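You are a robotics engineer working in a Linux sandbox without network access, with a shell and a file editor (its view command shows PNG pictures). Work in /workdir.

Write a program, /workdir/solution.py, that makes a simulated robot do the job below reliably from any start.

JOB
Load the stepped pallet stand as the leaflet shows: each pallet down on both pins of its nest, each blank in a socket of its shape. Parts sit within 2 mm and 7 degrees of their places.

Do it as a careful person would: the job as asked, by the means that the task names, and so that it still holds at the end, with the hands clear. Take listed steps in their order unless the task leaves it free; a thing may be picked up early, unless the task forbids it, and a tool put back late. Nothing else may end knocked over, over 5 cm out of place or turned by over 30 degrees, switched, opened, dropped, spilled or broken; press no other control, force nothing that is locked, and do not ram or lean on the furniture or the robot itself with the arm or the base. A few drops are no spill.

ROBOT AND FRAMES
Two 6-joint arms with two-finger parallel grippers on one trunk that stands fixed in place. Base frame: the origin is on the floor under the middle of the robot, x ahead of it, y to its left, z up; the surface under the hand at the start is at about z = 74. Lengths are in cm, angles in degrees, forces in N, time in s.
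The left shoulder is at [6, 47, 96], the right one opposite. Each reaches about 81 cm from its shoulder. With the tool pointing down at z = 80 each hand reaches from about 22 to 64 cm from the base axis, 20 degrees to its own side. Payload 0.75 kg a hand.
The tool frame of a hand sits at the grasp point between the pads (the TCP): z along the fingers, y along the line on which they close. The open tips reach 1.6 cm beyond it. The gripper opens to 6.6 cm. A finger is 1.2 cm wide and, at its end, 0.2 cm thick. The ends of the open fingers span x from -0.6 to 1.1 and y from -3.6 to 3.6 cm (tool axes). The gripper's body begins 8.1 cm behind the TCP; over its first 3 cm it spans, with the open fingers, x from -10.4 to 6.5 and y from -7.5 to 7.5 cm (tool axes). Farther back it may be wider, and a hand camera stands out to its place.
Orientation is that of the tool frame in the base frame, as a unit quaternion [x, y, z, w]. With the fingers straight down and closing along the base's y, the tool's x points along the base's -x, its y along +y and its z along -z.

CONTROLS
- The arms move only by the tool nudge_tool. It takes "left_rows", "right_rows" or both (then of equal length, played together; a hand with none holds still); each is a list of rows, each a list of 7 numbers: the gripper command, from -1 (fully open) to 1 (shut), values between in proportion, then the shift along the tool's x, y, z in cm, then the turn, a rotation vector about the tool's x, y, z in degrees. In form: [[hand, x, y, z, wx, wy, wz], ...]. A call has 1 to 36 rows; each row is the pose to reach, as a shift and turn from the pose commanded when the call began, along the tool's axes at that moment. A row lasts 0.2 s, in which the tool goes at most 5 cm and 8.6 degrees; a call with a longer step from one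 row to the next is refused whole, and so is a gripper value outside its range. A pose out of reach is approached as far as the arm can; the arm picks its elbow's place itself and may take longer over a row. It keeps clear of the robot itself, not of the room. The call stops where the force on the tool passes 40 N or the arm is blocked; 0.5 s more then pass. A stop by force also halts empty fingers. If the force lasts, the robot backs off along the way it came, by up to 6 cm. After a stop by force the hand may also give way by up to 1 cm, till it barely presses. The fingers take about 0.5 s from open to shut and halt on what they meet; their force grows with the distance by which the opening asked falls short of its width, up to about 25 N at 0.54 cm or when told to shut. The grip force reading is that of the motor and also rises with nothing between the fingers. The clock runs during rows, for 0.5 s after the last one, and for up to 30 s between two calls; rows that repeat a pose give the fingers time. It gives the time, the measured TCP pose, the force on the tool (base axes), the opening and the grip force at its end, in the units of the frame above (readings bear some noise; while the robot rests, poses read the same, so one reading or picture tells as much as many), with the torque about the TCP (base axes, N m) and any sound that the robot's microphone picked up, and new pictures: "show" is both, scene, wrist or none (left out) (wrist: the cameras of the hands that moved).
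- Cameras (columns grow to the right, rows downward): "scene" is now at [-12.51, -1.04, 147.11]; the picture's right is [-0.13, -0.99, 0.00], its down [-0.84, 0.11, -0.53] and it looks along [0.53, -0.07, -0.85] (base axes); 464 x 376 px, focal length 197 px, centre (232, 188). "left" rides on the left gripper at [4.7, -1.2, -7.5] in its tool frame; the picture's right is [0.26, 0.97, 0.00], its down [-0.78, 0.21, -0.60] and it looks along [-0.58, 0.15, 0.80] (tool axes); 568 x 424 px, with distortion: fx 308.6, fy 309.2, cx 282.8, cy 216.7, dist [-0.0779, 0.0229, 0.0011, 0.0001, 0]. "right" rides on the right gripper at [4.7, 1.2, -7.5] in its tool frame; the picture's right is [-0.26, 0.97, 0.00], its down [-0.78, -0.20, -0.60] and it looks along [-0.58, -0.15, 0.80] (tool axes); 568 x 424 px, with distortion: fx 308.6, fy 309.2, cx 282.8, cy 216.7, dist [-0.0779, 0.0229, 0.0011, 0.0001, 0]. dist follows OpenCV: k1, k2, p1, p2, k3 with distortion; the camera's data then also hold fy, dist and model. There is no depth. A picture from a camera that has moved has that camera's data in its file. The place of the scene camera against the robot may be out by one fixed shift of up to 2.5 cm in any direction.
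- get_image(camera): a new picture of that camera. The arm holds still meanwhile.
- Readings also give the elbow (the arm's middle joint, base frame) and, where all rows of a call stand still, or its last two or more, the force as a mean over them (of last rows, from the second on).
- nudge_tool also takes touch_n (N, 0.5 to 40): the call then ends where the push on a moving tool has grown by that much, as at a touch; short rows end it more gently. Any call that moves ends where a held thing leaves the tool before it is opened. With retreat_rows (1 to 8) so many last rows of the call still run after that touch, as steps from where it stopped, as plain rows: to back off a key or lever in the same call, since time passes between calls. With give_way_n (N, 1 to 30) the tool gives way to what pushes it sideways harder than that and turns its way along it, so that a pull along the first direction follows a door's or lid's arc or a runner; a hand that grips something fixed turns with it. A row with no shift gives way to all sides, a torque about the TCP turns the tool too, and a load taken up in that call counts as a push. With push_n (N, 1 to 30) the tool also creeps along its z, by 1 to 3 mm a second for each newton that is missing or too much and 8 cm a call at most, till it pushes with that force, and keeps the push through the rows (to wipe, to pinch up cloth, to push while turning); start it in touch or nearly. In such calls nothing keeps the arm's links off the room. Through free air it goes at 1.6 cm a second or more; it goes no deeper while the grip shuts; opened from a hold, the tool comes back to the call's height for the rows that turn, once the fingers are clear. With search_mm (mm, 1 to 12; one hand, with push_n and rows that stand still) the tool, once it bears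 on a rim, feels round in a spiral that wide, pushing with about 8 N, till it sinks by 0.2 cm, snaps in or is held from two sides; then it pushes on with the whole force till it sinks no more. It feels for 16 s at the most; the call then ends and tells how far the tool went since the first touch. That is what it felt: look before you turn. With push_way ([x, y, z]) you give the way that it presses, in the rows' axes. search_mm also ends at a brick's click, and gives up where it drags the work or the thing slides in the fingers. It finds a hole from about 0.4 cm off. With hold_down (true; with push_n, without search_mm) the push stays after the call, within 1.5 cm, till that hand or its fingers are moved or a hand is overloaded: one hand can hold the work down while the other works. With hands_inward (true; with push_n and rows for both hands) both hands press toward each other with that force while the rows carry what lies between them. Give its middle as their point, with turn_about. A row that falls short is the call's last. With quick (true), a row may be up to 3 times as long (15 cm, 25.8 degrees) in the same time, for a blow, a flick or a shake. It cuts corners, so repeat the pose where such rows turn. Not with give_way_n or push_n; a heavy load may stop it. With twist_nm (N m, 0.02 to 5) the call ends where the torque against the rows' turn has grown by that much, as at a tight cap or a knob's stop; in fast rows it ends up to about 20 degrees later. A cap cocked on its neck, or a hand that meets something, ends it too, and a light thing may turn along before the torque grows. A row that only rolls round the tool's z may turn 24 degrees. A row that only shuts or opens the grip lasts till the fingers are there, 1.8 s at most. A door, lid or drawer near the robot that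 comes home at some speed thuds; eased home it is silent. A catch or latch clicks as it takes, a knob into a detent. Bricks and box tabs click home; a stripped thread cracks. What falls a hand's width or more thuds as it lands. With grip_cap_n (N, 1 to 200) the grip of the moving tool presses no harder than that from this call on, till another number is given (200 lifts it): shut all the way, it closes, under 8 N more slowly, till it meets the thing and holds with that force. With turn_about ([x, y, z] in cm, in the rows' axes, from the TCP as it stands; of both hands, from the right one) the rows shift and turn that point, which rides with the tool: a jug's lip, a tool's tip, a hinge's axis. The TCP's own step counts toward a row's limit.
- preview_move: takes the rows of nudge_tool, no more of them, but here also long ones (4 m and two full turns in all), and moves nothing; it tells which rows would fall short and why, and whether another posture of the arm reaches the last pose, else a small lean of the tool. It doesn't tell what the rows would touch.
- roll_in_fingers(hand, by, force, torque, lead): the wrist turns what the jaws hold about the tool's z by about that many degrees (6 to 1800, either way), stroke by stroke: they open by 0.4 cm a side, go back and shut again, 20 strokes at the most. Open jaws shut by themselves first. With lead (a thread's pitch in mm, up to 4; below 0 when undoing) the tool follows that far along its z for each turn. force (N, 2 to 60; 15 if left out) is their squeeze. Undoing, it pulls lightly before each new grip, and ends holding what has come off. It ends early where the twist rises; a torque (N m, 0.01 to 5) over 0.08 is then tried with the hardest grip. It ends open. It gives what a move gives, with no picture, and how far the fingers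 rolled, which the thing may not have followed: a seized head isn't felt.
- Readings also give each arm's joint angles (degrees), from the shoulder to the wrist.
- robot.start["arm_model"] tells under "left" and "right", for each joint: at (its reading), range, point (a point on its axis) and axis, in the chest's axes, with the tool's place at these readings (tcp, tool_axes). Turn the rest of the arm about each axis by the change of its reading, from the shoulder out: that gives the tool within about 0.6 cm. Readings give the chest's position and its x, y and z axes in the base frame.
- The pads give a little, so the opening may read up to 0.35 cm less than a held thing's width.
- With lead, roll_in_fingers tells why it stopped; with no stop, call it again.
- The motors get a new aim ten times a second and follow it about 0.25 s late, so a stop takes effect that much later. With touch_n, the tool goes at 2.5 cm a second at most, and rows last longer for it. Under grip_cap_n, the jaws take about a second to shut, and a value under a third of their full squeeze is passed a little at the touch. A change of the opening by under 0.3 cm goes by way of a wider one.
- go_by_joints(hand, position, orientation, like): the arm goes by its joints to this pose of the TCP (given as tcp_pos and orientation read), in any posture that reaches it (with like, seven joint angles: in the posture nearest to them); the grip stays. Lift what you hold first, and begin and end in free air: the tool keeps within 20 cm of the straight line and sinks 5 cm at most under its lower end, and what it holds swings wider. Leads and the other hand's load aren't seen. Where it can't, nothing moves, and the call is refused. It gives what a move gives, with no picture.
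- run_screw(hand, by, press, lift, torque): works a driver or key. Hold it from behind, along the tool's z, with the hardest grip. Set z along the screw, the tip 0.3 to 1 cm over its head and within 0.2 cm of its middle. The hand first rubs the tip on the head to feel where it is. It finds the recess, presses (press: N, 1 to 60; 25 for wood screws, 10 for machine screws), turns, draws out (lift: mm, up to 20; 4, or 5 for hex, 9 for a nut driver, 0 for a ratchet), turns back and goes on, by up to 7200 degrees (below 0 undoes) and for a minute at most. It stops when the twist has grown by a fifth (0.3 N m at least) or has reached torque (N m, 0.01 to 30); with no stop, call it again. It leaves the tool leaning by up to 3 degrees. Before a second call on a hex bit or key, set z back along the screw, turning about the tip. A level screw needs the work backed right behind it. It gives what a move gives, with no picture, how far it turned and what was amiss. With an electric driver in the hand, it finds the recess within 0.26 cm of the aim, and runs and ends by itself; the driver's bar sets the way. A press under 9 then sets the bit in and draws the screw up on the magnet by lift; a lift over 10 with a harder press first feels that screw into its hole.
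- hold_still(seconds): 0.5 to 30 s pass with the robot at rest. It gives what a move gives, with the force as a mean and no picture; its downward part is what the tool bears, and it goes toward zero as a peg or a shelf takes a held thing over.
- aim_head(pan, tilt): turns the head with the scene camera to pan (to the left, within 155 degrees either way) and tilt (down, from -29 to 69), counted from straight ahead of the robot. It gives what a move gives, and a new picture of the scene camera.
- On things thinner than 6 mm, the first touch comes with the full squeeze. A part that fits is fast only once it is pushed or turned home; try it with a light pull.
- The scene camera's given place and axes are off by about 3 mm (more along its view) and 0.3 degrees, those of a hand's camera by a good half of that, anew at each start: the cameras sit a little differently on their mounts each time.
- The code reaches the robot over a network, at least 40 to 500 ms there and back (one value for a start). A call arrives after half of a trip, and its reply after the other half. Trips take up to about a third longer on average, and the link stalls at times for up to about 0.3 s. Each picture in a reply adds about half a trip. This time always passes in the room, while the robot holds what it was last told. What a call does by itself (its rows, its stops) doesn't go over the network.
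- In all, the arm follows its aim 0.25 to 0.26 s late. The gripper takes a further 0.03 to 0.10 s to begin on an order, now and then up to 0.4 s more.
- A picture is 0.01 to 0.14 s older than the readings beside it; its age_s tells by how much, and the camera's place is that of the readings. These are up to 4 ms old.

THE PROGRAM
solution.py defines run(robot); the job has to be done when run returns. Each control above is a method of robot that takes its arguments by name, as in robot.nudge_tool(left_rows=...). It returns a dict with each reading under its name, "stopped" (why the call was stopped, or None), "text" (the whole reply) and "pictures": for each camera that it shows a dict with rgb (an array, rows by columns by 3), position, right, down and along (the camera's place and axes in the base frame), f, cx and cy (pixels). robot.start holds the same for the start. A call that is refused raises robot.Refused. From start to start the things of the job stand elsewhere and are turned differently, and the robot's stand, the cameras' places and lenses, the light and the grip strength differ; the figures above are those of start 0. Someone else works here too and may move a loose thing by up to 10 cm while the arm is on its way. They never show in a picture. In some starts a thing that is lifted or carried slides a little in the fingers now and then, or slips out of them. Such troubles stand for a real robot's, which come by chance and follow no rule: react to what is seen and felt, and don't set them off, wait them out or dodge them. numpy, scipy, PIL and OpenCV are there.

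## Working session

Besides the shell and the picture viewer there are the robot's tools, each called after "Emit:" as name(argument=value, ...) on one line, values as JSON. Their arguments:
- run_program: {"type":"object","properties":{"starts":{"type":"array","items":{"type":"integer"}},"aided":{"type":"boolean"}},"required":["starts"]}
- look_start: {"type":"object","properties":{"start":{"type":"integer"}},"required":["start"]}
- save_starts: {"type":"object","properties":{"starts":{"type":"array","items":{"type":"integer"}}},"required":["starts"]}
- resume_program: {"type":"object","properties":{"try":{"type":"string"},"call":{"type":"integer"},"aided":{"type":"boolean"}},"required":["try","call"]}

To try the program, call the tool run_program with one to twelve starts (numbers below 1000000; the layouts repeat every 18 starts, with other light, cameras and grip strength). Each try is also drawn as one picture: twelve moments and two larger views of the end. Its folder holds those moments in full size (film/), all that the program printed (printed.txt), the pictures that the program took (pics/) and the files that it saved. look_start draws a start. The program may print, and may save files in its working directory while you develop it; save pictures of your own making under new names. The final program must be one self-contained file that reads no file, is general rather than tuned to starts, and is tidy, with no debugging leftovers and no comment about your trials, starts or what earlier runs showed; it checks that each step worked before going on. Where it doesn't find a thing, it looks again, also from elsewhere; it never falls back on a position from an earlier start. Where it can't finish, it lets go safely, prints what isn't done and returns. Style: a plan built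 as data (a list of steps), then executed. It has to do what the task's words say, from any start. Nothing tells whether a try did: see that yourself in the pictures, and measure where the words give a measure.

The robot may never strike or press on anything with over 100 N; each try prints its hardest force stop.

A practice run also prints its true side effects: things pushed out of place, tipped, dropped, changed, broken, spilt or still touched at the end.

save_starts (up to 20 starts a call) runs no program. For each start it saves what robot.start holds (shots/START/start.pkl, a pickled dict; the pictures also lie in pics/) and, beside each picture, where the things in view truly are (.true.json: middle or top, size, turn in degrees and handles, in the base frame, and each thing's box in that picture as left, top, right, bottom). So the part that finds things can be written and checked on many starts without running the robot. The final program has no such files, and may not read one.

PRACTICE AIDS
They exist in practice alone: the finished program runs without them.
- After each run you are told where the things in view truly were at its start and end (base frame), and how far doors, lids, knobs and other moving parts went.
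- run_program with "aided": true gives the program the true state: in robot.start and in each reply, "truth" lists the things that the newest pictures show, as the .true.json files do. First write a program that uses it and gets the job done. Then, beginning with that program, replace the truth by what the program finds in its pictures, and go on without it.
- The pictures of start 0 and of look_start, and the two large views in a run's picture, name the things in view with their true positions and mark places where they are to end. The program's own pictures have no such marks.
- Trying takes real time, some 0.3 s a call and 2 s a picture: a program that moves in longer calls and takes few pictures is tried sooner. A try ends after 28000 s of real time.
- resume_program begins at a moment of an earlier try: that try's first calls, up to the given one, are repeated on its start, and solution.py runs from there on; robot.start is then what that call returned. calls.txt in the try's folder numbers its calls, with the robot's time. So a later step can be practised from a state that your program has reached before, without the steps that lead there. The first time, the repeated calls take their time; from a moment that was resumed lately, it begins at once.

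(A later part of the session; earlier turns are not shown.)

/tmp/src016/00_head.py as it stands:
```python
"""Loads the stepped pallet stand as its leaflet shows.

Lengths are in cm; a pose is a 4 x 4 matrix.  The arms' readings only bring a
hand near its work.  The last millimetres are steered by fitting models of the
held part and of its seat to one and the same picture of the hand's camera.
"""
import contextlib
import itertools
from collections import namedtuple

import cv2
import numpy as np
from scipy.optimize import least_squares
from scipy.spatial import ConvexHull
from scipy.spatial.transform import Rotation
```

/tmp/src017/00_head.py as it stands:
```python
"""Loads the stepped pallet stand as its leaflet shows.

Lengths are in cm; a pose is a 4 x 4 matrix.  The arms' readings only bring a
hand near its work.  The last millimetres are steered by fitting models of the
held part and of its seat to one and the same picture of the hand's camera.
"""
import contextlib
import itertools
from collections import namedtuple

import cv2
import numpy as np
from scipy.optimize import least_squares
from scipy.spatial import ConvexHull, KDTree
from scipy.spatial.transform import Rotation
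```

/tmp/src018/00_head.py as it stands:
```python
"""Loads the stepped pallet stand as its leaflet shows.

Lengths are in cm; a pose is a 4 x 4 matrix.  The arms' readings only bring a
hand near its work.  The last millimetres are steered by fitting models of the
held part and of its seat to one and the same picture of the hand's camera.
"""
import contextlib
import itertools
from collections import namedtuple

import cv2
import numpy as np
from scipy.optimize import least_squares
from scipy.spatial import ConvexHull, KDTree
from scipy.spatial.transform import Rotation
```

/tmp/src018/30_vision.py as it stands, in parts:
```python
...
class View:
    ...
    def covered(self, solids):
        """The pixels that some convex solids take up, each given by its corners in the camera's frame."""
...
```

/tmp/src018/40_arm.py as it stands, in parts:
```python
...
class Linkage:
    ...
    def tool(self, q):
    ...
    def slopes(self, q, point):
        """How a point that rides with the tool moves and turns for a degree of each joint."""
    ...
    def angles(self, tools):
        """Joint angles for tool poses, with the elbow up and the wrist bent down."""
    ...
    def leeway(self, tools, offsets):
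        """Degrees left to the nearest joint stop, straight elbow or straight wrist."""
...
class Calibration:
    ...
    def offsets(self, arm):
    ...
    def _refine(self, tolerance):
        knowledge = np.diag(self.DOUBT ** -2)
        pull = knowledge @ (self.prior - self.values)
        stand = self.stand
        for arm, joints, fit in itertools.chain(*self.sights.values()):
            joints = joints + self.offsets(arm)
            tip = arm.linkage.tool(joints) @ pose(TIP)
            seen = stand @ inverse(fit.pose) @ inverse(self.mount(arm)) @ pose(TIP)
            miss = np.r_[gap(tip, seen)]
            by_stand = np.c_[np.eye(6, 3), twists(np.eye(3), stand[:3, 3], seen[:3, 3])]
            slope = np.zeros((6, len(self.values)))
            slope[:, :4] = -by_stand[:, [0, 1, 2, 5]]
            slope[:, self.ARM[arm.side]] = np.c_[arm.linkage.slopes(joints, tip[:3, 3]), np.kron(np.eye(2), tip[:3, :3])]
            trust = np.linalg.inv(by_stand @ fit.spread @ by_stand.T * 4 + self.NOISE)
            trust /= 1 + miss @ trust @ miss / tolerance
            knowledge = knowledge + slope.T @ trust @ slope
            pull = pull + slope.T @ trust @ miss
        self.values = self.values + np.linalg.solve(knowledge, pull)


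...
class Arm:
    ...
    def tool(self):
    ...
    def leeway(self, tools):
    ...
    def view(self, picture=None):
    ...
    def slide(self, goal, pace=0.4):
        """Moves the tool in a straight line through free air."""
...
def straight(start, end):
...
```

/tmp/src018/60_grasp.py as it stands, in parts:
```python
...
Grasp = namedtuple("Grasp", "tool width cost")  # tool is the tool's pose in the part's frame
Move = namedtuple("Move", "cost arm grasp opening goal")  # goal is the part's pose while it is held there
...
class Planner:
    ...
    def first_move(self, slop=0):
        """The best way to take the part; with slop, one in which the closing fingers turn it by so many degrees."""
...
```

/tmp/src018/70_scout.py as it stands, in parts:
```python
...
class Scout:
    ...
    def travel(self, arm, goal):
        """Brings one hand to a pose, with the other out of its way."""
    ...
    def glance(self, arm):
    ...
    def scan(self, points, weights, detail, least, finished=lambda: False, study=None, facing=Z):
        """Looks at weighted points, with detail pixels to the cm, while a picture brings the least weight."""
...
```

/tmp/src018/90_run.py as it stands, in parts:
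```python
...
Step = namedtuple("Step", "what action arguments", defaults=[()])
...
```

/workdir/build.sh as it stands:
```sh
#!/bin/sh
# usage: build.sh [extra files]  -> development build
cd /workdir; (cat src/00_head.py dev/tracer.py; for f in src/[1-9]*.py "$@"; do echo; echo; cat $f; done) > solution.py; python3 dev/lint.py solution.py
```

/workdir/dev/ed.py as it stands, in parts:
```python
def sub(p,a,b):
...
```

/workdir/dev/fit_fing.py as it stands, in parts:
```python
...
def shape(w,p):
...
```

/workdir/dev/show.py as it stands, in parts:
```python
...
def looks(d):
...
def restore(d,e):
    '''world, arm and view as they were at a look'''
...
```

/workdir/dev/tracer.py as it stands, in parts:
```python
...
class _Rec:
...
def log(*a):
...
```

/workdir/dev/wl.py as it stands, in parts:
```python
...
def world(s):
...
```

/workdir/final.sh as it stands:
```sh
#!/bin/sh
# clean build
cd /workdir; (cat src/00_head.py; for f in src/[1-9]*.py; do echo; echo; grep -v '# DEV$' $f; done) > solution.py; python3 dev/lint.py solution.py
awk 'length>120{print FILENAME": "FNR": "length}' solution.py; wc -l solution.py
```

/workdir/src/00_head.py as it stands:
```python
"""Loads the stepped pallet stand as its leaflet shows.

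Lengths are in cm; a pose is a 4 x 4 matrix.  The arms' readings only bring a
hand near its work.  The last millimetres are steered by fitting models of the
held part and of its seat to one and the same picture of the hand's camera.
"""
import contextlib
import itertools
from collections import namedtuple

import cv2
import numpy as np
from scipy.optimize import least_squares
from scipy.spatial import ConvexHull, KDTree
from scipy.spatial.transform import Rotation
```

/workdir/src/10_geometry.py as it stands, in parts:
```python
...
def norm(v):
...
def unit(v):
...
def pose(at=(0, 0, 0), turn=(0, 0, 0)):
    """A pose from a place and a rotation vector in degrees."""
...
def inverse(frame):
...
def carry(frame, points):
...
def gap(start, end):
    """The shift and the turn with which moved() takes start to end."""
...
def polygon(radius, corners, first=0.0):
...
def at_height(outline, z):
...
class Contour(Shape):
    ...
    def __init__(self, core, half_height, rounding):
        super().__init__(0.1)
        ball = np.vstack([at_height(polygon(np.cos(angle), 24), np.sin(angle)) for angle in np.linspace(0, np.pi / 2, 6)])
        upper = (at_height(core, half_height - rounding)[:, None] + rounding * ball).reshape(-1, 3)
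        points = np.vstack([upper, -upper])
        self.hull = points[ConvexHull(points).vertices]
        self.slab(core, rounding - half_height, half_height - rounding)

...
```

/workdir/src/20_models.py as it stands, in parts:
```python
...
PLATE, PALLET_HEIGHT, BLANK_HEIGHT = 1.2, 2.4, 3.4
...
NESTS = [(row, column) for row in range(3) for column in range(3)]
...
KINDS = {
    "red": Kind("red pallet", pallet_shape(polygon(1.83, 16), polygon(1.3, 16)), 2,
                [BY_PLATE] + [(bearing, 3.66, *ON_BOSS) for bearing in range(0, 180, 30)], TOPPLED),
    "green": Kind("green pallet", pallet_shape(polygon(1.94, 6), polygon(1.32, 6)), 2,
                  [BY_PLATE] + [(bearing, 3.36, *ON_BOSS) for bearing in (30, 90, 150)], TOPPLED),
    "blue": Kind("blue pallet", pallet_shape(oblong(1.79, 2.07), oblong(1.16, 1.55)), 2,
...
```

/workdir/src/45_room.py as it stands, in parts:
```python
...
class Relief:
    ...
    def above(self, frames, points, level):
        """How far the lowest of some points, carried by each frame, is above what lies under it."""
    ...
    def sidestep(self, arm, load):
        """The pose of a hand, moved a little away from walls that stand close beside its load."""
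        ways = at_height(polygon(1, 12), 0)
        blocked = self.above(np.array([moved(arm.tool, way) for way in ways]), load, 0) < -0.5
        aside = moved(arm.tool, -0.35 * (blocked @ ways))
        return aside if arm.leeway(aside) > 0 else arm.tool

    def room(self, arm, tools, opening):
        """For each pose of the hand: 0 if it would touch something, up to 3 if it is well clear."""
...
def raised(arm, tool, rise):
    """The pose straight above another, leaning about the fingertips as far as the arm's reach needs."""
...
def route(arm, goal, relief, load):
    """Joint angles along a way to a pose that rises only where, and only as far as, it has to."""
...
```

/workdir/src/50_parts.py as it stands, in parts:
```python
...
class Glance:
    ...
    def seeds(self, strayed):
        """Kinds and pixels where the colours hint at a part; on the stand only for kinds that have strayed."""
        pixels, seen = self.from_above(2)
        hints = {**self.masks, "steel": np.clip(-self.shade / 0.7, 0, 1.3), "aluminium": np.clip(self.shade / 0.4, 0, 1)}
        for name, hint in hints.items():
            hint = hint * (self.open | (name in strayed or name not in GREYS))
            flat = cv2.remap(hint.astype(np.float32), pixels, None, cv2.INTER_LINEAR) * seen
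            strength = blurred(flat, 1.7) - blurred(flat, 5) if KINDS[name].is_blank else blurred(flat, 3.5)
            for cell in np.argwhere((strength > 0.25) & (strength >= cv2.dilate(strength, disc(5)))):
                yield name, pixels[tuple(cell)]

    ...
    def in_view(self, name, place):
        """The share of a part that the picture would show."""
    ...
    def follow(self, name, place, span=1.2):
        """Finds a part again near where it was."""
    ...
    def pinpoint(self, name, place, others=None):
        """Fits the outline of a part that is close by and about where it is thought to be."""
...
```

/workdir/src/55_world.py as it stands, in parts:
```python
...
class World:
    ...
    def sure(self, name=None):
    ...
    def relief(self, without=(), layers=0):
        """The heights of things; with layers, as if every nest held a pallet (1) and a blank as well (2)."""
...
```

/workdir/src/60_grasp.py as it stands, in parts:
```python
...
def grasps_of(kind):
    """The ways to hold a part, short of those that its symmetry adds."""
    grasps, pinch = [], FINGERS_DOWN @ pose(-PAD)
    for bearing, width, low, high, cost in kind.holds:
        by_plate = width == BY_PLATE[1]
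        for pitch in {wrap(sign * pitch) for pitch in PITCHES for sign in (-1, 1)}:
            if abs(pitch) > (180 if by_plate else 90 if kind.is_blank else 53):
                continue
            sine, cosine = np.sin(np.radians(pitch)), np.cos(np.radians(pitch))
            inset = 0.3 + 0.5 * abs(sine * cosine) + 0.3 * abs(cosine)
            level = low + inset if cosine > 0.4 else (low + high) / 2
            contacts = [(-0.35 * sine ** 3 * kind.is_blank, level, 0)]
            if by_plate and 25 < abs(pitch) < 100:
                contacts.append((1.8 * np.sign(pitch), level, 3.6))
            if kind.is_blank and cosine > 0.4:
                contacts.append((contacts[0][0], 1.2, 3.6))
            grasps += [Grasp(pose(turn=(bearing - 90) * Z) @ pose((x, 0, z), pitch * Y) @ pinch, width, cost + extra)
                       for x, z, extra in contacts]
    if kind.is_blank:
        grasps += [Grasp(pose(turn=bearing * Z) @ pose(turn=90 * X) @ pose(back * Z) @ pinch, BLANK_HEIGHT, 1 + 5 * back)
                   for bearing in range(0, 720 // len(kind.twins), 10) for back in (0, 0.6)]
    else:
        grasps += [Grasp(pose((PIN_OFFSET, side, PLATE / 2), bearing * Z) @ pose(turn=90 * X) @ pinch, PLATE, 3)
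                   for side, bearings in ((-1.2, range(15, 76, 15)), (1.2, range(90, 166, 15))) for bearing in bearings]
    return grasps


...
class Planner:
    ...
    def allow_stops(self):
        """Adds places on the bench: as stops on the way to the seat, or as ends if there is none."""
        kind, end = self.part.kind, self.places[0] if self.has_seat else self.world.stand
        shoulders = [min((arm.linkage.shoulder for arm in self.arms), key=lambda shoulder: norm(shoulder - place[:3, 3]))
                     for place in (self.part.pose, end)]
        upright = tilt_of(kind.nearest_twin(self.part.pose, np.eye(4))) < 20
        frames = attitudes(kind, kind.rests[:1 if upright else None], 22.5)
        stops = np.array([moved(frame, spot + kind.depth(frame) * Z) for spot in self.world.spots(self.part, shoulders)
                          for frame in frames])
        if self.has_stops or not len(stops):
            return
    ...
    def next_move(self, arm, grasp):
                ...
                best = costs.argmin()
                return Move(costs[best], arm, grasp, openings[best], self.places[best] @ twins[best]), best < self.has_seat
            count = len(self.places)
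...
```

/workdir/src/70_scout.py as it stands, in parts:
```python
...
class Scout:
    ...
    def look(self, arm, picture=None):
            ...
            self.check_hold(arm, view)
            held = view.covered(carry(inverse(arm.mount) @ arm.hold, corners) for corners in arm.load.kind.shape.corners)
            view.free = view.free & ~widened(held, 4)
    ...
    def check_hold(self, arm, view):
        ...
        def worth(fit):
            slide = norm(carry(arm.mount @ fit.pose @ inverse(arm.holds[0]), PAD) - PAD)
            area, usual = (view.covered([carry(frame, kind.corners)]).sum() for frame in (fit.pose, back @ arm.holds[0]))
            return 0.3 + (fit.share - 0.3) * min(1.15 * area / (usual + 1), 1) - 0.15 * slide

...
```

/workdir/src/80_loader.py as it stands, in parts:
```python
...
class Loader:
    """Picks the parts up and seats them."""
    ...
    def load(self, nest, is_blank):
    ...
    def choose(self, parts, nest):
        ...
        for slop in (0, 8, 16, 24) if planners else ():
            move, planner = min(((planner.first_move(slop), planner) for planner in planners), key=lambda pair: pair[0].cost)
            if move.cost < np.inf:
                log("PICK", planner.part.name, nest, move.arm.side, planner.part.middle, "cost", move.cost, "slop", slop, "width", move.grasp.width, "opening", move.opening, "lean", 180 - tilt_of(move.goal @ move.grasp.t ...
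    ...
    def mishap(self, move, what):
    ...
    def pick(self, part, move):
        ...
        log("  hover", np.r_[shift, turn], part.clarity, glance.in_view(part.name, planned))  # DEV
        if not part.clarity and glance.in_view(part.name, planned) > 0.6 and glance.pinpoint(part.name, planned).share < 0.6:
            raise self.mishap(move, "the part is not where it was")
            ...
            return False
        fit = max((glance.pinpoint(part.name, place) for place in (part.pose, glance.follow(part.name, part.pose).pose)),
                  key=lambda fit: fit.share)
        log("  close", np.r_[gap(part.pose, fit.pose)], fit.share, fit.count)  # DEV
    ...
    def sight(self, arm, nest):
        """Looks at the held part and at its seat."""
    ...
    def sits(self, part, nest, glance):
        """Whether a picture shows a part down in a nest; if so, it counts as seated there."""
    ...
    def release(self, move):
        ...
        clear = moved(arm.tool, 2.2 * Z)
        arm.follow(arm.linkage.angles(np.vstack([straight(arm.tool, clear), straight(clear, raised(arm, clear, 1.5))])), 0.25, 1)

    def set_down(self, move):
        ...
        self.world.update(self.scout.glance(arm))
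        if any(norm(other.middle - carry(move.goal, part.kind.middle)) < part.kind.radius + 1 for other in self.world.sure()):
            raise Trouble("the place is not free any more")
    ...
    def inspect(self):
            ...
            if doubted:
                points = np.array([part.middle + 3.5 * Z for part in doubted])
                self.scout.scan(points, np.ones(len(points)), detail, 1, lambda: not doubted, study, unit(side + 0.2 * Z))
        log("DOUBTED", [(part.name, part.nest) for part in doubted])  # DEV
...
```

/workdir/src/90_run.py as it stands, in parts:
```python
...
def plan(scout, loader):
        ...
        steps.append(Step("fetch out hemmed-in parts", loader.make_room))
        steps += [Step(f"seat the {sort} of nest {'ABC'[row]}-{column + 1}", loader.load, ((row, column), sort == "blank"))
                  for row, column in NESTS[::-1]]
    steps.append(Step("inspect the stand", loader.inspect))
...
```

```bash
cd /workdir/dev; export OMP_NUM_THREADS=1 OPENBLAS_NUM_THREADS=1; python3 - <<'E'
from ed import *
sub('10_geometry.py','''        ball = np.vstack([at_height(polygon(np.cos(angle), 24), np.sin(angle)) for angle in np.linspace(0, np.pi / 2, 6)])''',
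'''        ball = np.vstack([at_height(polygon(radius, 24), z) for radius, z in polygon(1, 20)[:6]])''')
sub('40_arm.py','''            slope[:, self.ARM[arm.side]] = np.c_[arm.linkage.slopes(joints, tip[:3, 3]), np.kron(np.eye(2), tip[:3, :3])]''',
'''            by_joints, by_mount = arm.linkage.slopes(joints, tip[:3, 3]), np.kron(np.eye(2), tip[:3, :3])
            slope[:, self.ARM[arm.side]] = np.c_[by_joints, by_mount]''')
sub('50_parts.py','''        hints = {**self.masks, "steel": np.clip(-self.shade / 0.7, 0, 1.3), "aluminium": np.clip(self.shade / 0.4, 0, 1)}''',
'''        hints = dict(self.masks, steel=np.clip(-self.shade / 0.7, 0, 1.3), aluminium=np.clip(self.shade / 0.4, 0, 1))''')
sub('60_grasp.py','''        grasps += [Grasp(pose(turn=bearing * Z) @ pose(turn=90 * X) @ pose(back * Z) @ pinch, BLANK_HEIGHT, 1 + 5 * back)''',
'''        grasps += [Grasp(pose(turn=bearing * Z) @ pose(-back * Y, 90 * X) @ pinch, BLANK_HEIGHT, 1 + 5 * back)''')
sub('60_grasp.py','''        shoulders = [min((arm.linkage.shoulder for arm in self.arms), key=lambda shoulder: norm(shoulder - place[:3, 3]))
                     for place in (self.part.pose, end)]''',
'''        both = np.array([arm.linkage.shoulder for arm in self.arms])
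        shoulders = [both[norm(both - place[:3, 3]).argmin()] for place in (self.part.pose, end)]''')
sub('60_grasp.py','''                return Move(costs[best], arm, grasp, openings[best], self.places[best] @ twins[best]), best < self.has_seat''',
'''                move = Move(costs[best], arm, grasp, openings[best], self.places[best] @ twins[best])
                return move, best < self.has_seat''')
sub('70_scout.py','''            held = view.covered(carry(inverse(arm.mount) @ arm.hold, corners) for corners in arm.load.kind.shape.corners)''',
'''            frame = inverse(arm.mount) @ arm.hold
            held = view.covered(carry(frame, corners) for corners in arm.load.kind.shape.corners)''')
sub('70_scout.py','''            area, usual = (view.covered([carry(frame, kind.corners)]).sum() for frame in (fit.pose, back @ arm.holds[0]))''',
'''            area, usual = (view.covered([carry(frame, kind.corners)]).sum()
                           for frame in (fit.pose, back @ arm.holds[0]))''')
sub('80_loader.py','''            move, planner = min(((planner.first_move(slop), planner) for planner in planners), key=lambda pair: pair[0].cost)''',
'''            move, planner = min(((planner.first_move(slop), planner) for planner in planners),
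                                key=lambda pair: pair[0].cost)''')
sub('80_loader.py','''        if not part.clarity and glance.in_view(part.name, planned) > 0.6 and glance.pinpoint(part.name, planned).share < 0.6:''',
'''        missed = not part.clarity and glance.in_view(part.name, planned) > 0.6
        if missed and glance.pinpoint(part.name, planned).share < 0.6:''')
sub('80_loader.py','''        fit = max((glance.pinpoint(part.name, place) for place in (part.pose, glance.follow(part.name, part.pose).pose)),
                  key=lambda fit: fit.share)''','''        guesses = part.pose, glance.follow(part.name, part.pose).pose
        fit = max((glance.pinpoint(part.name, guess) for guess in guesses), key=lambda fit: fit.share)''')
sub('80_loader.py','''        arm.follow(arm.linkage.angles(np.vstack([straight(arm.tool, clear), straight(clear, raised(arm, clear, 1.5))])), 0.25, 1)''',
'''        way = np.vstack([straight(arm.tool, clear), straight(clear, raised(arm, clear, 1.5))])
        arm.follow(arm.linkage.angles(way), 0.25, 1)''')
sub('80_loader.py','''        if any(norm(other.middle - carry(move.goal, part.kind.middle)) < part.kind.radius + 1 for other in self.world.sure()):''',
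'''        spot = carry(move.goal, part.kind.middle)
        if any(norm(other.middle - spot) < part.kind.radius + 1 for other in self.world.sure()):''')
sub('80_loader.py','''                points = np.array([part.middle + 3.5 * Z for part in doubted])
                self.scout.scan(points, np.ones(len(points)), detail, 1, lambda: not doubted, study, unit(side + 0.2 * Z))''',
'''                points, facing = np.array([part.middle + 3.5 * Z for part in doubted]), unit(side + 0.2 * Z)
                self.scout.scan(points, np.ones(len(points)), detail, 1, lambda: not doubted, study, facing)''')
sub('90_run.py','''        steps += [Step(f"seat the {sort} of nest {'ABC'[row]}-{column + 1}", loader.load, ((row, column), sort == "blank"))
                  for row, column in NESTS[::-1]]''','''        for row, column in NESTS[::-1]:
            steps.append(Step(f"seat the {sort} of nest {'ABC'[row]}-{column + 1}",
                              loader.load, ((row, column), sort == "blank")))''')
E
cd ..; cat > dev/exp12.py <<'E'
# practice only: lets aluminium blocks go at a tilt on the mouth of their socket; caps the calls
_insert,_D=Loader.insert,{'rng':None}
def _dinsert(s,move,nest):
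    if _D['rng'] is None: _D['rng']=np.random.default_rng(int(s.scout.robot.start['pictures']['scene']['rgb'].sum()))
    rng=_D['rng'];arm,part=move.arm,move.arm.load
    if (part.name,nest) in _D or part.name!='aluminium' or rng.random()>.5: _D[part.name,nest]=1;return _insert(s,move,nest)
    _D[part.name,nest]=1;depth=1.2
    s.scout.travel(arm,raised(arm,move.goal@move.grasp.tool,depth+2));aim=s.sight(arm,nest)
    turn=arm.tool[:3,1]*rng.choice([-1,1])*rng.uniform(20,28);off=unit(np.cross(turn,Z))*-.35
    goal=pose(aim.foot+aim.shift+off+(depth+.25)*Z,turn)@pose(turn=aim.turn)@pose(-aim.foot)@arm.tool
    if arm.leeway(goal)<3 or s.world.relief().room(arm,goal[None],move.opening)[0]<1: return _insert(s,move,nest)
    arm.slide(goal,.2);log('INJECTED',part.name,nest,off,turn)
    s.release(move)
    if not s.sits(part,nest,s.scout.glance(arm)): raise s.mishap(move,"the part does not sit right")
Loader.insert=_dinsert
_note=_Rec.note
def _cap(s,*a):
    _note(s,*a)
    if s.n>950: log('CAPPED');raise SystemError('call cap')
_Rec.note=_cap
E
./final.sh; ./build.sh dev/exp12.py; sed -n 1,40p dev/rt.py | cut -c1-200; cp -r src /tmp/src019; df -h /workdir | tail -1
```

```text
attr? suppress 2214
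attr? query 1261
unused: []
2230 solution.py
attr? suppress 2261
attr? random 2288
attr? choice 2291
attr? query 1287
attr? format_exc 2276
attr? format_exc 1989
unused: ['yaw_of', 'terms', 'truth']
from show import *
import lib,time
old={};exec(open('/tmp/src017/45_room.py').read(),dict(lib.__dict__),old);G=dict(lib.__dict__);exec(open('/tmp/src017/45_room.py').read(),G)
R=[]
for d in sys.argv[2:]:
    T=load(d);L=looks(d);last=None
    for k,e in T:
        if k=='call': n=e['n']
        if k=='look': last=L[e['n']]
        if k=='move' and e['pace']>=.7 and last:
            W,a,v=restore(d,last);a=[x for x in W.arms if x.side==e['side']][0];a.joints=e['start']
            if a.side!=last['side']: a.reply={**a.reply,a.side+'_gripper_width':6.6}
            ld=e['pace']<1 and last['load']
            goal=a.linkage.tool(e['goal']+W.calibration.offsets(a));rel=W.relief(layers=0 if ld else 2)
            pts=carry(last['hold'],KINDS[ld].shape.points[::8]) if ld else np.zeros((0,3));r=dict(d=d,n=n,load=ld)
            for nm,f in(('old',G['route']),('new',route)):
                t=time.time()
                try: q=f(a,goal,rel,pts)
                except Trouble: r[nm]=None;print(nm,'fails',d,n,a.tool[:3,3],goal[:3,3]);continue
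                t=time.time()-t;tl=a.linkage.tool(q);tip=tl[:,:3,3]+tl[:,:3,:3]@TIP;h=tip[:,2]-rel.under(tip);w=np.r_[0,norm(np.diff(tip,axis=0))]
                r[nm]=(t,h.max(),h@w/(w.sum()+1e-9),w.sum(),abs(np.diff(q,axis=0)).max(1).sum(),abs(np.diff(q,axis=0)).max(),a.leeway(tl).min())
            R.append(r)
pickle.dump(R,open(sys.argv[1],'wb'))
for ld in(0,1):
    for nm in('old','new'):
        A=np.array([r[nm] for r in R if r['old'] and r['new'] and bool(r['load'])==ld]);print(ld,nm,len(A),A.mean(0),A.max(0),A[:,-1].min())
/dev/vda        252G  6.4G   75G   8% /
```

```bash
cd /workdir/dev; export OMP_NUM_THREADS=1 OPENBLAS_NUM_THREADS=1; python3 - <<'E'
from ed import *
sub('45_room.py','''        return aside if arm.leeway(aside) > 0 else arm.tool
''','''        is_free = self.above(aside[None], load, 1)[0] > 0 and self.room(arm, aside[None], arm.opening)[0] > 0
        return aside if is_free and arm.leeway(aside) > 0 else arm.tool
''')
E
cd ..; ./build.sh >/dev/null; cat > dev/rt2.py <<'E'
from show import *
import glob
for d in sorted(glob.glob('runs/018_start*/'))[int(sys.argv[1])::2]:
    d=d[:-1];T=load(d);L=looks(d);last=None;c=0
    for k,e in T:
        if k=='call': n=e['n']
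        if k=='look': last=L[e['n']]
        if k=='move' and e['pace']==.7 and last and last['load']:
            W,a,v=restore(d,last);a.joints=e['start'];c+=1
            goal=a.linkage.tool(e['goal']+W.calibration.offsets(a));rel=W.relief()
            pts=carry(last['hold'],KINDS[last['load']].shape.points[::8])
            s=gap(a.tool,rel.sidestep(a,pts))[0];q=route(a,goal,rel,pts);route(a,goal,rel,np.zeros((0,3)))
            if norm(s)>.01: print(d,n,last['load'],s.round(2),carry(inverse(W.stand),a.tool[:3,3]).round(1))
    print(d,c)
E
(python3 dev/rt2.py 0 & python3 dev/rt2.py 1; wait)
```

```text
runs/018_start0 216 green [-0.65 -0.18  0.  ] [-0.5  9.5 11.8]
runs/018_start0 281 red [-0.96  0.    0.  ] [-8.9 -0.2  8.8]
runs/018_start0 49
runs/018_start13 77 blue [0.96 0.   0.  ] [-14.6  30.7   3.4]
runs/018_start13 26
runs/018_start34 25
runs/018_start5 91 blue [0.   1.31 0.  ] [ 4.3 18.2  8.9]
runs/018_start5 25
runs/018_start12 41 blue [1.31 0.   0.  ] [-14.8  28.1   5. ]
runs/018_start12 355 blue [0.   1.31 0.  ] [-8.6  5.1  7.3]
runs/018_start12 28
runs/018_start17 743 aluminium [0.   0.35 0.  ] [ 9.6 -4.7 11.5]
runs/018_start17 29
runs/018_start4 201 red [1.31 0.   0.  ] [-15.3  18.9   4.6]
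runs/018_start4 223 red [0.   0.96 0.  ] [-2.3 19.2  5.1]
runs/018_start4 42
runs/018_start8 103 green [0.   0.35 0.  ] [ 8.  -4.6 13.5]
runs/018_start8 147 red [0.   0.96 0.  ] [-4.1 20.4  3.8]
runs/018_start8 22
```

```bash
cd /workdir; ./build.sh dev/exp12.py | grep -v attr; rm -rf /tmp/src019; cp -r src /tmp/src019
```

```text
unused: ['truth', 'yaw_of', 'terms']
```

Emit:
run_program(starts=[36,37,38,40,41,44,48,49,52,53], aided=true)

```text
start 36: the program ran to its end; ended at 1182 s after 541 calls; force stops 0; side effects: none; picture: runs/019_start36/film.png
truly, at the start (base frame, cm): blue pallet middle [28.8, -2.8, 75.2], turned -103.0 degrees; small aluminium block middle [68.4, -58.8, 75.7], turned 47.0 degrees; red pallet middle [26.7, -13.5, 75.2], turned -78.0 degrees; round brass blank middle [60.7, -56.0, 75.7], turned 29.0 degrees; green pallet middle [30.7, 10.7, 75.2], turned -89.0 degrees; hexagon steel blank middle [57.4, -74.6, 75.7], turned 29.0 degrees; green pallet middle [42.5, 16.5, 75.2], turned -153.0 degrees; hexagon steel blank middle [41.2, -66.5, 76.1], turned -78.0 degrees; blue pallet middle [43.0, 2.3, 75.2], turned -72.0 degrees; small aluminium block middle [39.8, -86.0, 75.7], turned 153.0 degrees; red pallet middle [44.0, -12.0, 75.2], turned 144.0 degrees; round brass blank middle [61.6, -43.8, 75.7], turned 109.0 degrees; red pallet middle [65.3, -30.2, 75.2], turned -15.0 degrees; round brass blank middle [30.1, -84.6, 75.7], turned 149.0 degrees; green pallet middle [53.2, 7.2, 75.2], turned -107.0 degrees; hexagon steel blank middle [25.0, -48.6, 75.7], turned 175.0 degrees
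truly, at the end (base frame, cm): blue pallet middle [50.7, -45.0, 84.8], turned 90.0 degrees; small aluminium block middle [34.3, -25.0, 80.5], turned -90.0 degrees; red pallet middle [50.7, -25.0, 84.8], turned -90.0 degrees; round brass blank middle [42.5, -45.0, 83.5], turned 31.0 degrees; green pallet middle [50.7, -35.0, 84.8], turned -90.0 degrees; hexagon steel blank middle [42.5, -25.0, 83.5], turned 30.0 degrees; green pallet middle [42.5, -25.0, 81.8], turned 90.0 degrees; hexagon steel blank middle [50.7, -35.0, 86.5], turned -90.0 degrees; blue pallet middle [42.5, -35.0, 81.8], turned -90.0 degrees; small aluminium block middle [50.6, -45.0, 86.5], turned -90.0 degrees; red pallet middle [42.5, -45.0, 81.8], turned 90.0 degrees; round brass blank middle [34.3, -35.0, 80.5], turned 106.0 degrees; red pallet middle [34.3, -35.0, 78.8], turned -90.0 degrees; round brass blank middle [50.7, -25.0, 86.5], turned 149.0 degrees; green pallet middle [34.3, -45.0, 78.8], turned 90.0 degrees; hexagon steel blank middle [34.3, -45.1, 80.5], turned -150.0 degrees
The stand is loaded.

start 37: the program ran to its end; ended at 927 s after 527 calls; force stops 0; side effects: none; picture: runs/019_start37/film.png
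truly, at the start (base frame, cm): blue pallet middle [35.1, -8.4, 75.2], turned -113.0 degrees; small aluminium block middle [56.6, -38.8, 75.7], turned -161.0 degrees; red pallet middle [36.0, -19.9, 75.2], turned 154.0 degrees; round brass blank middle [35.1, -58.5, 75.7], turned -14.0 degrees; green pallet middle [27.0, 4.8, 75.2], turned -4.0 degrees; hexagon steel blank middle [43.3, -76.5, 76.1], turned 167.0 degrees; green pallet middle [37.9, 4.7, 75.2], turned -137.0 degrees; hexagon steel blank middle [38.1, -75.0, 76.1], turned -156.0 degrees; blue pallet middle [47.5, 4.7, 75.2], turned 13.0 degrees; small aluminium block middle [34.5, -87.4, 75.7], turned -5.0 degrees; red pallet middle [44.9, -9.0, 75.2], turned 167.0 degrees; round brass blank middle [57.2, -56.9, 75.7], turned 114.0 degrees; red pallet middle [47.9, -18.0, 75.2], turned 75.0 degrees; round brass blank middle [55.6, -67.6, 75.7], turned 59.0 degrees; green pallet middle [23.6, -16.1, 75.2], turned -5.0 degrees; hexagon steel blank middle [38.0, -65.8, 76.1], turned 166.0 degrees
truly, at the end (base frame, cm): blue pallet middle [37.5, -40.0, 81.8], turned 90.0 degrees; small aluminium block middle [29.3, -29.9, 80.5], turned 90.0 degrees; red pallet middle [37.5, -50.0, 81.8], turned -90.0 degrees; round brass blank middle [29.3, -40.0, 80.5], turned -10.0 degrees; green pallet middle [37.5, -30.0, 81.8], turned -90.0 degrees; hexagon steel blank middle [37.5, -30.0, 83.5], turned 150.0 degrees; green pallet middle [45.7, -40.0, 84.8], turned -90.0 degrees; hexagon steel blank middle [29.3, -50.0, 80.5], turned -150.0 degrees; blue pallet middle [29.3, -30.0, 78.8], turned -90.0 degrees; small aluminium block middle [37.8, -40.0, 83.7], turned 90.0 degrees; red pallet middle [45.7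, -30.0, 84.8], turned 90.0 degrees; round brass blank middle [37.5, -50.1, 83.5], turned 117.0 degrees; red pallet middle [29.3, -40.0, 78.8], turned -90.0 degrees; round brass blank middle [45.8, -30.0, 86.5], turned 64.0 degrees; green pallet middle [29.3, -50.0, 78.8], turned 90.0 degrees; hexagon steel blank middle [45.7, -40.0, 86.5], turned 150.0 degrees
The stand is loaded.

start 38: the program ran to its end; ended at 1047 s after 591 calls; force stops 0; side effects: none; picture: runs/019_start38/film.png
truly, at the start (base frame, cm): blue pallet middle [24.5, 13.0, 75.2], turned -103.0 degrees; small aluminium block middle [58.5, -19.8, 75.7], turned 126.0 degrees; red pallet middle [36.0, 7.8, 75.2], turned -103.0 degrees; round brass blank middle [29.3, -65.0, 75.7], turned -156.0 degrees; green pallet middle [28.3, 28.5, 75.2], turned 20.0 degrees; hexagon steel blank middle [56.0, -46.8, 75.7], turned 136.0 degrees; green pallet middle [54.1, 34.2, 75.2], turned -18.0 degrees; hexagon steel blank middle [20.9, -30.8, 75.7], turned 87.0 degrees; blue pallet middle [35.1, 18.2, 75.2], turned 4.0 degrees; small aluminium block middle [56.9, -29.4, 75.7], turned -173.0 degrees; red pallet middle [55.9, -11.2, 75.2], turned -132.0 degrees; round brass blank middle [41.7, -54.7, 76.1], turned -58.0 degrees; red pallet middle [53.5, 5.0, 75.2], turned 57.0 degrees; round brass blank middle [41.3, -32.8, 75.7], turned 29.0 degrees; green pallet middle [41.0, 29.1, 75.2], turned 123.0 degrees; hexagon steel blank middle [32.9, -42.0, 76.1], turned 7.0 degrees
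truly, at the end (base frame, cm): blue pallet middle [45.7, -25.0, 84.8], turned 90.0 degrees; small aluminium block middle [29.4, -4.9, 80.5], turned 90.0 degrees; red pallet middle [37.5, -25.0, 81.8], turned -90.0 degrees; round brass blank middle [45.7, -5.0, 86.5], turned -116.0 degrees; green pallet middle [45.7, -15.0, 84.8], turned -90.0 degrees; hexagon steel blank middle [45.7, -15.0, 86.5], turned 150.0 degrees; green pallet middle [37.5, -5.0, 81.8], turned 90.0 degrees; hexagon steel blank middle [29.3, -25.0, 80.5], turned 30.0 degrees; blue pallet middle [29.3, -5.0, 78.8], turned 90.0 degrees; small aluminium block middle [37.4, -15.0, 83.5], turned 90.0 degrees; red pallet middle [45.7, -5.0, 84.8], turned -90.0 degrees; round brass blank middle [37.6, -25.0, 83.5], turned -62.0 degrees; red pallet middle [29.3, -15.0, 78.8], turned 90.0 degrees; round brass blank middle [29.4, -15.0, 80.5], turned 29.0 degrees; green pallet middle [29.3, -25.0, 78.8], turned -90.0 degrees; hexagon steel blank middle [37.5, -5.0, 83.5], turned -29.0 degrees
The stand is loaded.

start 40: the program ran to its end; ended at 1240 s after 615 calls; force stops 0; side effects: none; picture: runs/019_start40/film.png
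truly, at the start (base frame, cm): blue pallet middle [29.0, 21.7, 75.2], turned -28.0 degrees; small aluminium block middle [42.4, -76.8, 75.7], turned -146.0 degrees; red pallet middle [22.2, -11.7, 75.2], turned -77.0 degrees; round brass blank middle [42.4, -68.9, 76.1], turned 138.0 degrees; green pallet middle [24.6, 0.9, 75.2], turned -174.0 degrees; hexagon steel blank middle [32.9, -49.2, 75.7], turned -138.0 degrees; green pallet middle [39.7, 12.0, 75.2], turned 59.0 degrees; hexagon steel blank middle [33.6, -82.6, 75.7], turned -47.0 degrees; blue pallet middle [37.6, -3.0, 75.2], turned 123.0 degrees; small aluminium block middle [38.5, -61.2, 76.1], turned 158.0 degrees; red pallet middle [35.8, -11.2, 75.2], turned 83.0 degrees; red pallet middle [54.6, -10.9, 75.2], turned 137.0 degrees; round brass blank middle [36.1, -55.5, 76.1], turned -12.0 degrees; green pallet middle [50.4, 14.7, 75.2], turned 165.0 degrees; hexagon steel blank middle [57.2, -49.8, 75.7], turned -158.0 degrees; blue pallet middle [54.4, 3.3, 75.2], turned -97.0 degrees
truly, at the end (base frame, cm): blue pallet middle [37.5, -30.0, 81.8], turned -90.0 degrees; small aluminium block middle [29.3, -20.3, 80.9], turned 90.0 degrees; red pallet middle [45.7, -20.0, 84.8], turned -90.0 degrees; round brass blank middle [37.6, -40.0, 83.5], turned 144.0 degrees; green pallet middle [45.7, -30.0, 84.8], turned 90.0 degrees; hexagon steel blank middle [29.3, -39.9, 80.5], turned -150.0 degrees; green pallet middle [29.3, -40.0, 78.8], turned -90.0 degrees; hexagon steel blank middle [45.8, -30.0, 86.5], turned -90.0 degrees; blue pallet middle [45.7, -40.0, 84.8], turned -90.0 degrees; small aluminium block middle [45.7, -40.0, 86.5], turned 89.0 degrees; red pallet middle [29.3,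 -30.0, 78.8], turned 90.0 degrees; round brass blank middle [29.3, -30.0, 80.5], turned 139.0 degrees; red pallet middle [37.5, -40.0, 81.8], turned 90.0 degrees; round brass blank middle [45.8, -19.9, 86.5], turned -13.0 degrees; green pallet middle [37.5, -20.0, 81.8], turned 90.0 degrees; hexagon steel blank middle [37.5, -19.9, 83.5], turned 150.0 degrees
The stand is loaded.

start 41: the program ran to its end; ended at 969 s after 549 calls; force stops 0; side effects: none; picture: runs/019_start41/film.png
truly, at the start (base frame, cm): blue pallet middle [26.2, 0.2, 75.2], turned -5.0 degrees; small aluminium block middle [45.0, -65.2, 76.1], turned -25.0 degrees; red pallet middle [29.3, -10.1, 75.2], turned -85.0 degrees; round brass blank middle [58.9, -60.1, 75.7], turned -48.0 degrees; green pallet middle [47.6, 16.2, 75.2], turned 142.0 degrees; hexagon steel blank middle [63.5, -50.3, 75.7], turned 151.0 degrees; green pallet middle [35.6, 0.9, 75.2], turned -52.0 degrees; hexagon steel blank middle [47.6, -56.2, 76.1], turned -104.0 degrees; blue pallet middle [40.0, -10.0, 75.2], turned -109.0 degrees; small aluminium block middle [49.3, -86.8, 75.7], turned -88.0 degrees; red pallet middle [61.3, -23.1, 75.2], turned -150.0 degrees; round brass blank middle [60.0, -66.2, 75.7], turned 63.0 degrees; red pallet middle [60.5, -12.5, 75.2], turned 92.0 degrees; round brass blank middle [67.4, -68.2, 75.7], turned 120.0 degrees; green pallet middle [51.7, -0.9, 75.2], turned 6.0 degrees; hexagon steel blank middle [47.9, -71.1, 76.1], turned 176.0 degrees
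truly, at the end (base frame, cm): blue pallet middle [34.3, -25.0, 78.8], turned 90.0 degrees; small aluminium block middle [50.7, -45.0, 86.5], turned -90.0 degrees; red pallet middle [50.7, -25.0, 84.8], turned -90.0 degrees; round brass blank middle [50.8, -25.0, 86.5], turned -45.0 degrees; green pallet middle [34.3, -45.0, 78.8], turned 90.0 degrees; hexagon steel blank middle [50.7, -35.0, 86.5], turned 151.0 degrees; green pallet middle [50.7, -35.0, 84.8], turned 90.0 degrees; hexagon steel blank middle [34.3, -45.0, 80.5], turned -90.0 degrees; blue pallet middle [42.5, -35.0, 81.8], turned 90.0 degrees; small aluminium block middle [34.3, -25.0, 80.5], turned -90.0 degrees; red pallet middle [42.5, -45.0, 81.8], turned 90.0 degrees; round brass blank middle [42.5, -45.0, 83.5], turned 65.0 degrees; red pallet middle [34.3, -35.0, 78.8], turned -90.0 degrees; round brass blank middle [34.3, -35.0, 80.5], turned 119.0 degrees; green pallet middle [42.5, -25.0, 81.8], turned -90.0 degrees; hexagon steel blank middle [42.5, -25.0, 83.5], turned 150.0 degrees
The stand is loaded.

start 44: the program ran to its end; ended at 1319 s after 631 calls; force stops 0; side effects: none; picture: runs/019_start44/film.png
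truly, at the start (base frame, cm): blue pallet middle [30.7, -5.3, 75.2], turned -81.0 degrees; small aluminium block middle [57.9, -66.9, 75.7], turned -140.0 degrees; red pallet middle [28.5, -14.9, 75.2], turned -96.0 degrees; round brass blank middle [51.1, -65.3, 76.1], turned -134.0 degrees; green pallet middle [26.9, 2.9, 75.2], turned -113.0 degrees; hexagon steel blank middle [33.1, -68.7, 76.1], turned 115.0 degrees; green pallet middle [46.3, 13.3, 75.2], turned -176.0 degrees; hexagon steel blank middle [62.7, -37.6, 75.7], turned 65.0 degrees; blue pallet middle [46.7, -5.1, 75.2], turned -108.0 degrees; small aluminium block middle [31.2, -76.4, 76.1], turned 68.0 degrees; red pallet middle [38.4, -14.9, 75.2], turned -19.0 degrees; round brass blank middle [28.9, -67.5, 76.1], turned 145.0 degrees; red pallet middle [58.4, -13.4, 75.2], turned 52.0 degrees; round brass blank middle [42.1, -75.7, 76.1], turned -17.0 degrees; green pallet middle [55.9, 3.8, 75.2], turned 88.0 degrees; hexagon steel blank middle [47.3, -86.1, 75.7], turned -23.0 degrees
truly, at the end (base frame, cm): blue pallet middle [50.7, -45.0, 84.8], turned -90.0 degrees; small aluminium block middle [50.7, -45.1, 86.5], turned 90.0 degrees; red pallet middle [50.7, -25.0, 84.8], turned -90.0 degrees; round brass blank middle [34.4, -35.0, 80.5], turned -129.0 degrees; green pallet middle [50.7, -35.0, 84.8], turned -90.0 degrees; hexagon steel blank middle [50.8, -35.0, 86.5], turned 91.0 degrees; green pallet middle [42.5, -25.0, 81.8], turned 90.0 degrees; hexagon steel blank middle [34.3, -45.0, 80.5], turned 31.0 degrees; blue pallet middle [34.3, -25.0, 78.8], turned 90.0 degrees; small aluminium block middle [34.3, -25.0, 80.5], turned 90.0 degrees; red pallet middle [42.5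, -45.0, 81.8], turned -90.0 degrees; round brass blank middle [42.5, -45.0, 83.5], turned 145.0 degrees; red pallet middle [34.3, -35.0, 78.8], turned 90.0 degrees; round brass blank middle [50.8, -25.0, 86.5], turned -15.0 degrees; green pallet middle [34.3, -45.0, 78.8], turned 90.0 degrees; hexagon steel blank middle [42.5, -25.0, 83.5], turned -30.0 degrees
The stand is loaded.

start 48: the program ran to its end; ended at 960 s after 564 calls; force stops 0; side effects: none; picture: runs/019_start48/film.png
truly, at the start (base frame, cm): blue pallet middle [40.1, 24.1, 75.2], turned -153.0 degrees; small aluminium block middle [31.6, -71.1, 76.1], turned 2.0 degrees; red pallet middle [53.2, -5.4, 75.2], turned 86.0 degrees; round brass blank middle [59.4, -37.8, 75.7], turned -158.0 degrees; green pallet middle [31.1, 3.9, 75.2], turned -164.0 degrees; hexagon steel blank middle [31.1, -61.8, 76.1], turned 62.0 degrees; green pallet middle [40.2, 3.6, 75.2], turned -131.0 degrees; hexagon steel blank middle [35.7, -67.4, 76.1], turned 8.0 degrees; blue pallet middle [21.9, -2.3, 75.2], turned -149.0 degrees; small aluminium block middle [55.0, -50.8, 75.7], turned 27.0 degrees; red pallet middle [38.8, -8.9, 75.2], turned -134.0 degrees; round brass blank middle [42.5, -51.4, 76.1], turned -69.0 degrees; red pallet middle [57.8, -17.7, 75.2], turned 12.0 degrees; round brass blank middle [61.2, -52.7, 75.7], turned -112.0 degrees; green pallet middle [56.2, 13.9, 75.2], turned 176.0 degrees; hexagon steel blank middle [33.9, -79.8, 75.7], turned 124.0 degrees
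truly, at the end (base frame, cm): blue pallet middle [29.3, -20.0, 78.8], turned 90.0 degrees; small aluminium block middle [29.3, -20.0, 80.5], turned -90.0 degrees; red pallet middle [37.5, -40.0, 81.8], turned -90.0 degrees; round brass blank middle [45.7, -20.0, 86.5], turned -162.0 degrees; green pallet middle [45.7, -30.0, 84.8], turned -90.0 degrees; hexagon steel blank middle [29.3, -39.9, 80.5], turned 30.0 degrees; green pallet middle [37.5, -20.0, 81.8], turned 90.0 degrees; hexagon steel blank middle [37.5, -20.0, 83.5], turned -30.0 degrees; blue pallet middle [45.7, -40.0, 84.8], turned 90.0 degrees; small aluminium block middle [37.5, -30.0, 83.5], turned -90.0 degrees; red pallet middle [45.7, -20.0, 84.8], turned 90.0 degrees; round brass blank middle [37.5, -40.0, 83.5], turned -74.0 degrees; red pallet middle [29.3, -30.0, 78.8], turned 90.0 degrees; round brass blank middle [29.3, -30.0, 80.5], turned -113.0 degrees; green pallet middle [29.3, -40.0, 78.8], turned 90.0 degrees; hexagon steel blank middle [45.7, -30.0, 86.5], turned 90.0 degrees
The stand is loaded.

start 49: the program ran to its end; ended at 1383 s after 667 calls; force stops 0; side effects: none; picture: runs/019_start49/film.png
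truly, at the start (base frame, cm): blue pallet middle [22.7, 1.0, 75.2], turned -111.0 degrees; small aluminium block middle [30.8, -70.9, 76.1], turned -99.0 degrees; red pallet middle [25.1, -9.9, 75.2], turned -92.0 degrees; round brass blank middle [37.3, -71.0, 76.1], turned 64.0 degrees; green pallet middle [42.5, 4.9, 75.2], turned 88.0 degrees; hexagon steel blank middle [59.3, -39.9, 75.7], turned 114.0 degrees; green pallet middle [36.7, 16.0, 75.2], turned -66.0 degrees; hexagon steel blank middle [31.7, -84.2, 75.7], turned -146.0 degrees; blue pallet middle [31.0, 1.3, 75.2], turned -1.0 degrees; small aluminium block middle [52.4, -32.3, 75.7], turned -78.0 degrees; red pallet middle [39.8, -5.6, 75.2], turned -77.0 degrees; round brass blank middle [42.5, -78.7, 75.7], turned -57.0 degrees; red pallet middle [55.5, -18.0, 75.2], turned -15.0 degrees; round brass blank middle [33.3, -49.0, 75.7], turned -101.0 degrees; green pallet middle [50.5, 13.6, 75.2], turned 13.0 degrees; hexagon steel blank middle [42.2, -63.9, 76.1], turned 102.0 degrees
truly, at the end (base frame, cm): blue pallet middle [37.5, -30.0, 81.8], turned 90.0 degrees; small aluminium block middle [37.5, -30.0, 83.5], turned 90.0 degrees; red pallet middle [37.5, -40.0, 81.8], turned -90.0 degrees; round brass blank middle [45.8, -20.0, 86.5], turned 63.0 degrees; green pallet middle [45.7, -30.0, 84.8], turned -90.0 degrees; hexagon steel blank middle [29.3, -40.0, 80.5], turned 30.0 degrees; green pallet middle [37.5, -20.0, 81.8], turned -90.0 degrees; hexagon steel blank middle [45.7, -30.0, 86.5], turned -150.0 degrees; blue pallet middle [45.7, -40.0, 84.8], turned 91.0 degrees; small aluminium block middle [29.7, -20.0, 80.7], turned 90.0 degrees; red pallet middle [45.7, -20.0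, 84.8], turned -90.0 degrees; round brass blank middle [37.5, -40.0, 83.5], turned -55.0 degrees; red pallet middle [29.3, -30.0, 78.8], turned -90.0 degrees; round brass blank middle [29.4, -30.0, 80.5], turned -71.0 degrees; green pallet middle [29.3, -40.0, 78.8], turned 90.0 degrees; hexagon steel blank middle [37.5, -20.0, 83.5], turned 90.0 degrees
The stand is loaded.

start 52: the program ran to its end; ended at 986 s after 548 calls; force stops 0; side effects: none; picture: runs/019_start52/film.png
truly, at the start (base frame, cm): blue pallet middle [26.3, -0.5, 75.2], turned -80.0 degrees; small aluminium block middle [25.9, -60.9, 76.1], turned -142.0 degrees; red pallet middle [36.1, -9.3, 75.2], turned 81.0 degrees; round brass blank middle [46.4, -71.2, 76.1], turned 54.0 degrees; green pallet middle [48.3, -7.9, 75.2], turned -18.0 degrees; hexagon steel blank middle [53.7, -40.6, 75.7], turned 12.0 degrees; green pallet middle [24.9, 9.0, 75.2], turned 48.0 degrees; blue pallet middle [37.0, -0.2, 75.2], turned -61.0 degrees; small aluminium block middle [42.8, -48.9, 75.7], turned -43.0 degrees; red pallet middle [53.0, 1.4, 75.2], turned -109.0 degrees; round brass blank middle [58.9, -40.7, 75.7], turned 26.0 degrees; red pallet middle [58.1, -22.3, 75.2], turned 86.0 degrees; round brass blank middle [35.7, -68.5, 76.1], turned 93.0 degrees; green pallet middle [49.3, 14.8, 75.2], turned -172.0 degrees; hexagon steel blank middle [58.5, -49.4, 75.7], turned 34.0 degrees; blue pallet middle [37.0, 12.1, 75.2], turned -53.0 degrees
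truly, at the end (base frame, cm): blue pallet middle [37.5, -30.0, 81.8], turned -90.0 degrees; small aluminium block middle [37.5, -29.9, 83.5], turned 90.0 degrees; red pallet middle [37.5, -40.0, 81.8], turned -90.0 degrees; round brass blank middle [29.3, -30.0, 80.5], turned 54.0 degrees; green pallet middle [37.5, -20.0, 81.8], turned -90.0 degrees; hexagon steel blank middle [29.2, -40.0, 80.5], turned -31.0 degrees; green pallet middle [45.7, -30.0, 84.8], turned -90.0 degrees; hexagon steel blank middle [37.5, -20.0, 83.5], turned 90.0 degrees; blue pallet middle [45.7, -40.0, 84.8], turned 90.0 degrees; small aluminium block middle [29.3, -20.0, 80.5], turned -90.0 degrees; red pallet middle [29.3, -30.0, 78.8], turned -90.0 degrees; round brass blank middle [37.5, -40.0, 83.5], turned 25.0 degrees; red pallet middle [45.7, -20.0, 84.8], turned 90.0 degrees; round brass blank middle [45.7, -20.0, 86.5], turned 98.0 degrees; green pallet middle [29.3, -40.0, 78.8], turned -90.0 degrees; hexagon steel blank middle [45.7, -30.0, 86.5], turned 30.0 degrees
The stand is loaded.

start 53: the program ran to its end; ended at 1251 s after 612 calls; force stops 0; side effects: none; picture: runs/019_start53/film.png
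truly, at the start (base frame, cm): blue pallet middle [54.2, -1.6, 75.2], turned 4.0 degrees; small aluminium block middle [44.2, -60.2, 76.1], turned 179.0 degrees; red pallet middle [31.4, -9.8, 75.2], turned -67.0 degrees; round brass blank middle [63.0, -73.1, 75.7], turned 31.0 degrees; green pallet middle [30.9, 10.9, 75.2], turned -88.0 degrees; hexagon steel blank middle [49.3, -79.3, 75.7], turned 127.0 degrees; green pallet middle [45.4, 7.7, 75.2], turned -95.0 degrees; hexagon steel blank middle [37.4, -55.5, 76.1], turned 134.0 degrees; blue pallet middle [40.0, 0.6, 75.2], turned -83.0 degrees; small aluminium block middle [38.0, -78.0, 75.7], turned 161.0 degrees; red pallet middle [44.0, -10.0, 75.2], turned -83.0 degrees; round brass blank middle [64.0, -58.1, 75.7], turned -32.0 degrees; red pallet middle [51.2, 20.3, 75.2], turned 156.0 degrees; round brass blank middle [65.2, -52.1, 75.7], turned -14.0 degrees; green pallet middle [56.4, 10.5, 75.2], turned 87.0 degrees; hexagon steel blank middle [29.9, -42.8, 75.7], turned 29.0 degrees
truly, at the end (base frame, cm): blue pallet middle [39.3, -20.0, 78.8], turned -90.0 degrees; small aluminium block middle [47.6, -30.0, 83.5], turned 90.0 degrees; red pallet middle [55.7, -20.0, 84.8], turned -90.0 degrees; round brass blank middle [39.4, -30.0, 80.5], turned 107.0 degrees; green pallet middle [55.7, -30.0, 84.8], turned -90.0 degrees; hexagon steel blank middle [55.7, -30.0, 86.5], turned 90.0 degrees; green pallet middle [47.5, -20.0, 81.8], turned -90.0 degrees; hexagon steel blank middle [47.5, -20.0, 83.5], turned 90.0 degrees; blue pallet middle [55.7, -40.0, 84.8], turned 90.0 degrees; small aluminium block middle [55.7, -40.0, 86.5], turned -90.0 degrees; red pallet middle [47.5, -40.0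, 81.8], turned -90.0 degrees; round brass blank middle [47.5, -39.9, 83.5], turned -33.0 degrees; red pallet middle [39.3, -30.0, 78.8], turned 90.0 degrees; round brass blank middle [55.7, -20.0, 86.5], turned -13.0 degrees; green pallet middle [39.3, -40.0, 78.8], turned -90.0 degrees; hexagon steel blank middle [39.3, -39.9, 80.5], turned 30.0 degrees
The stand is loaded.
```

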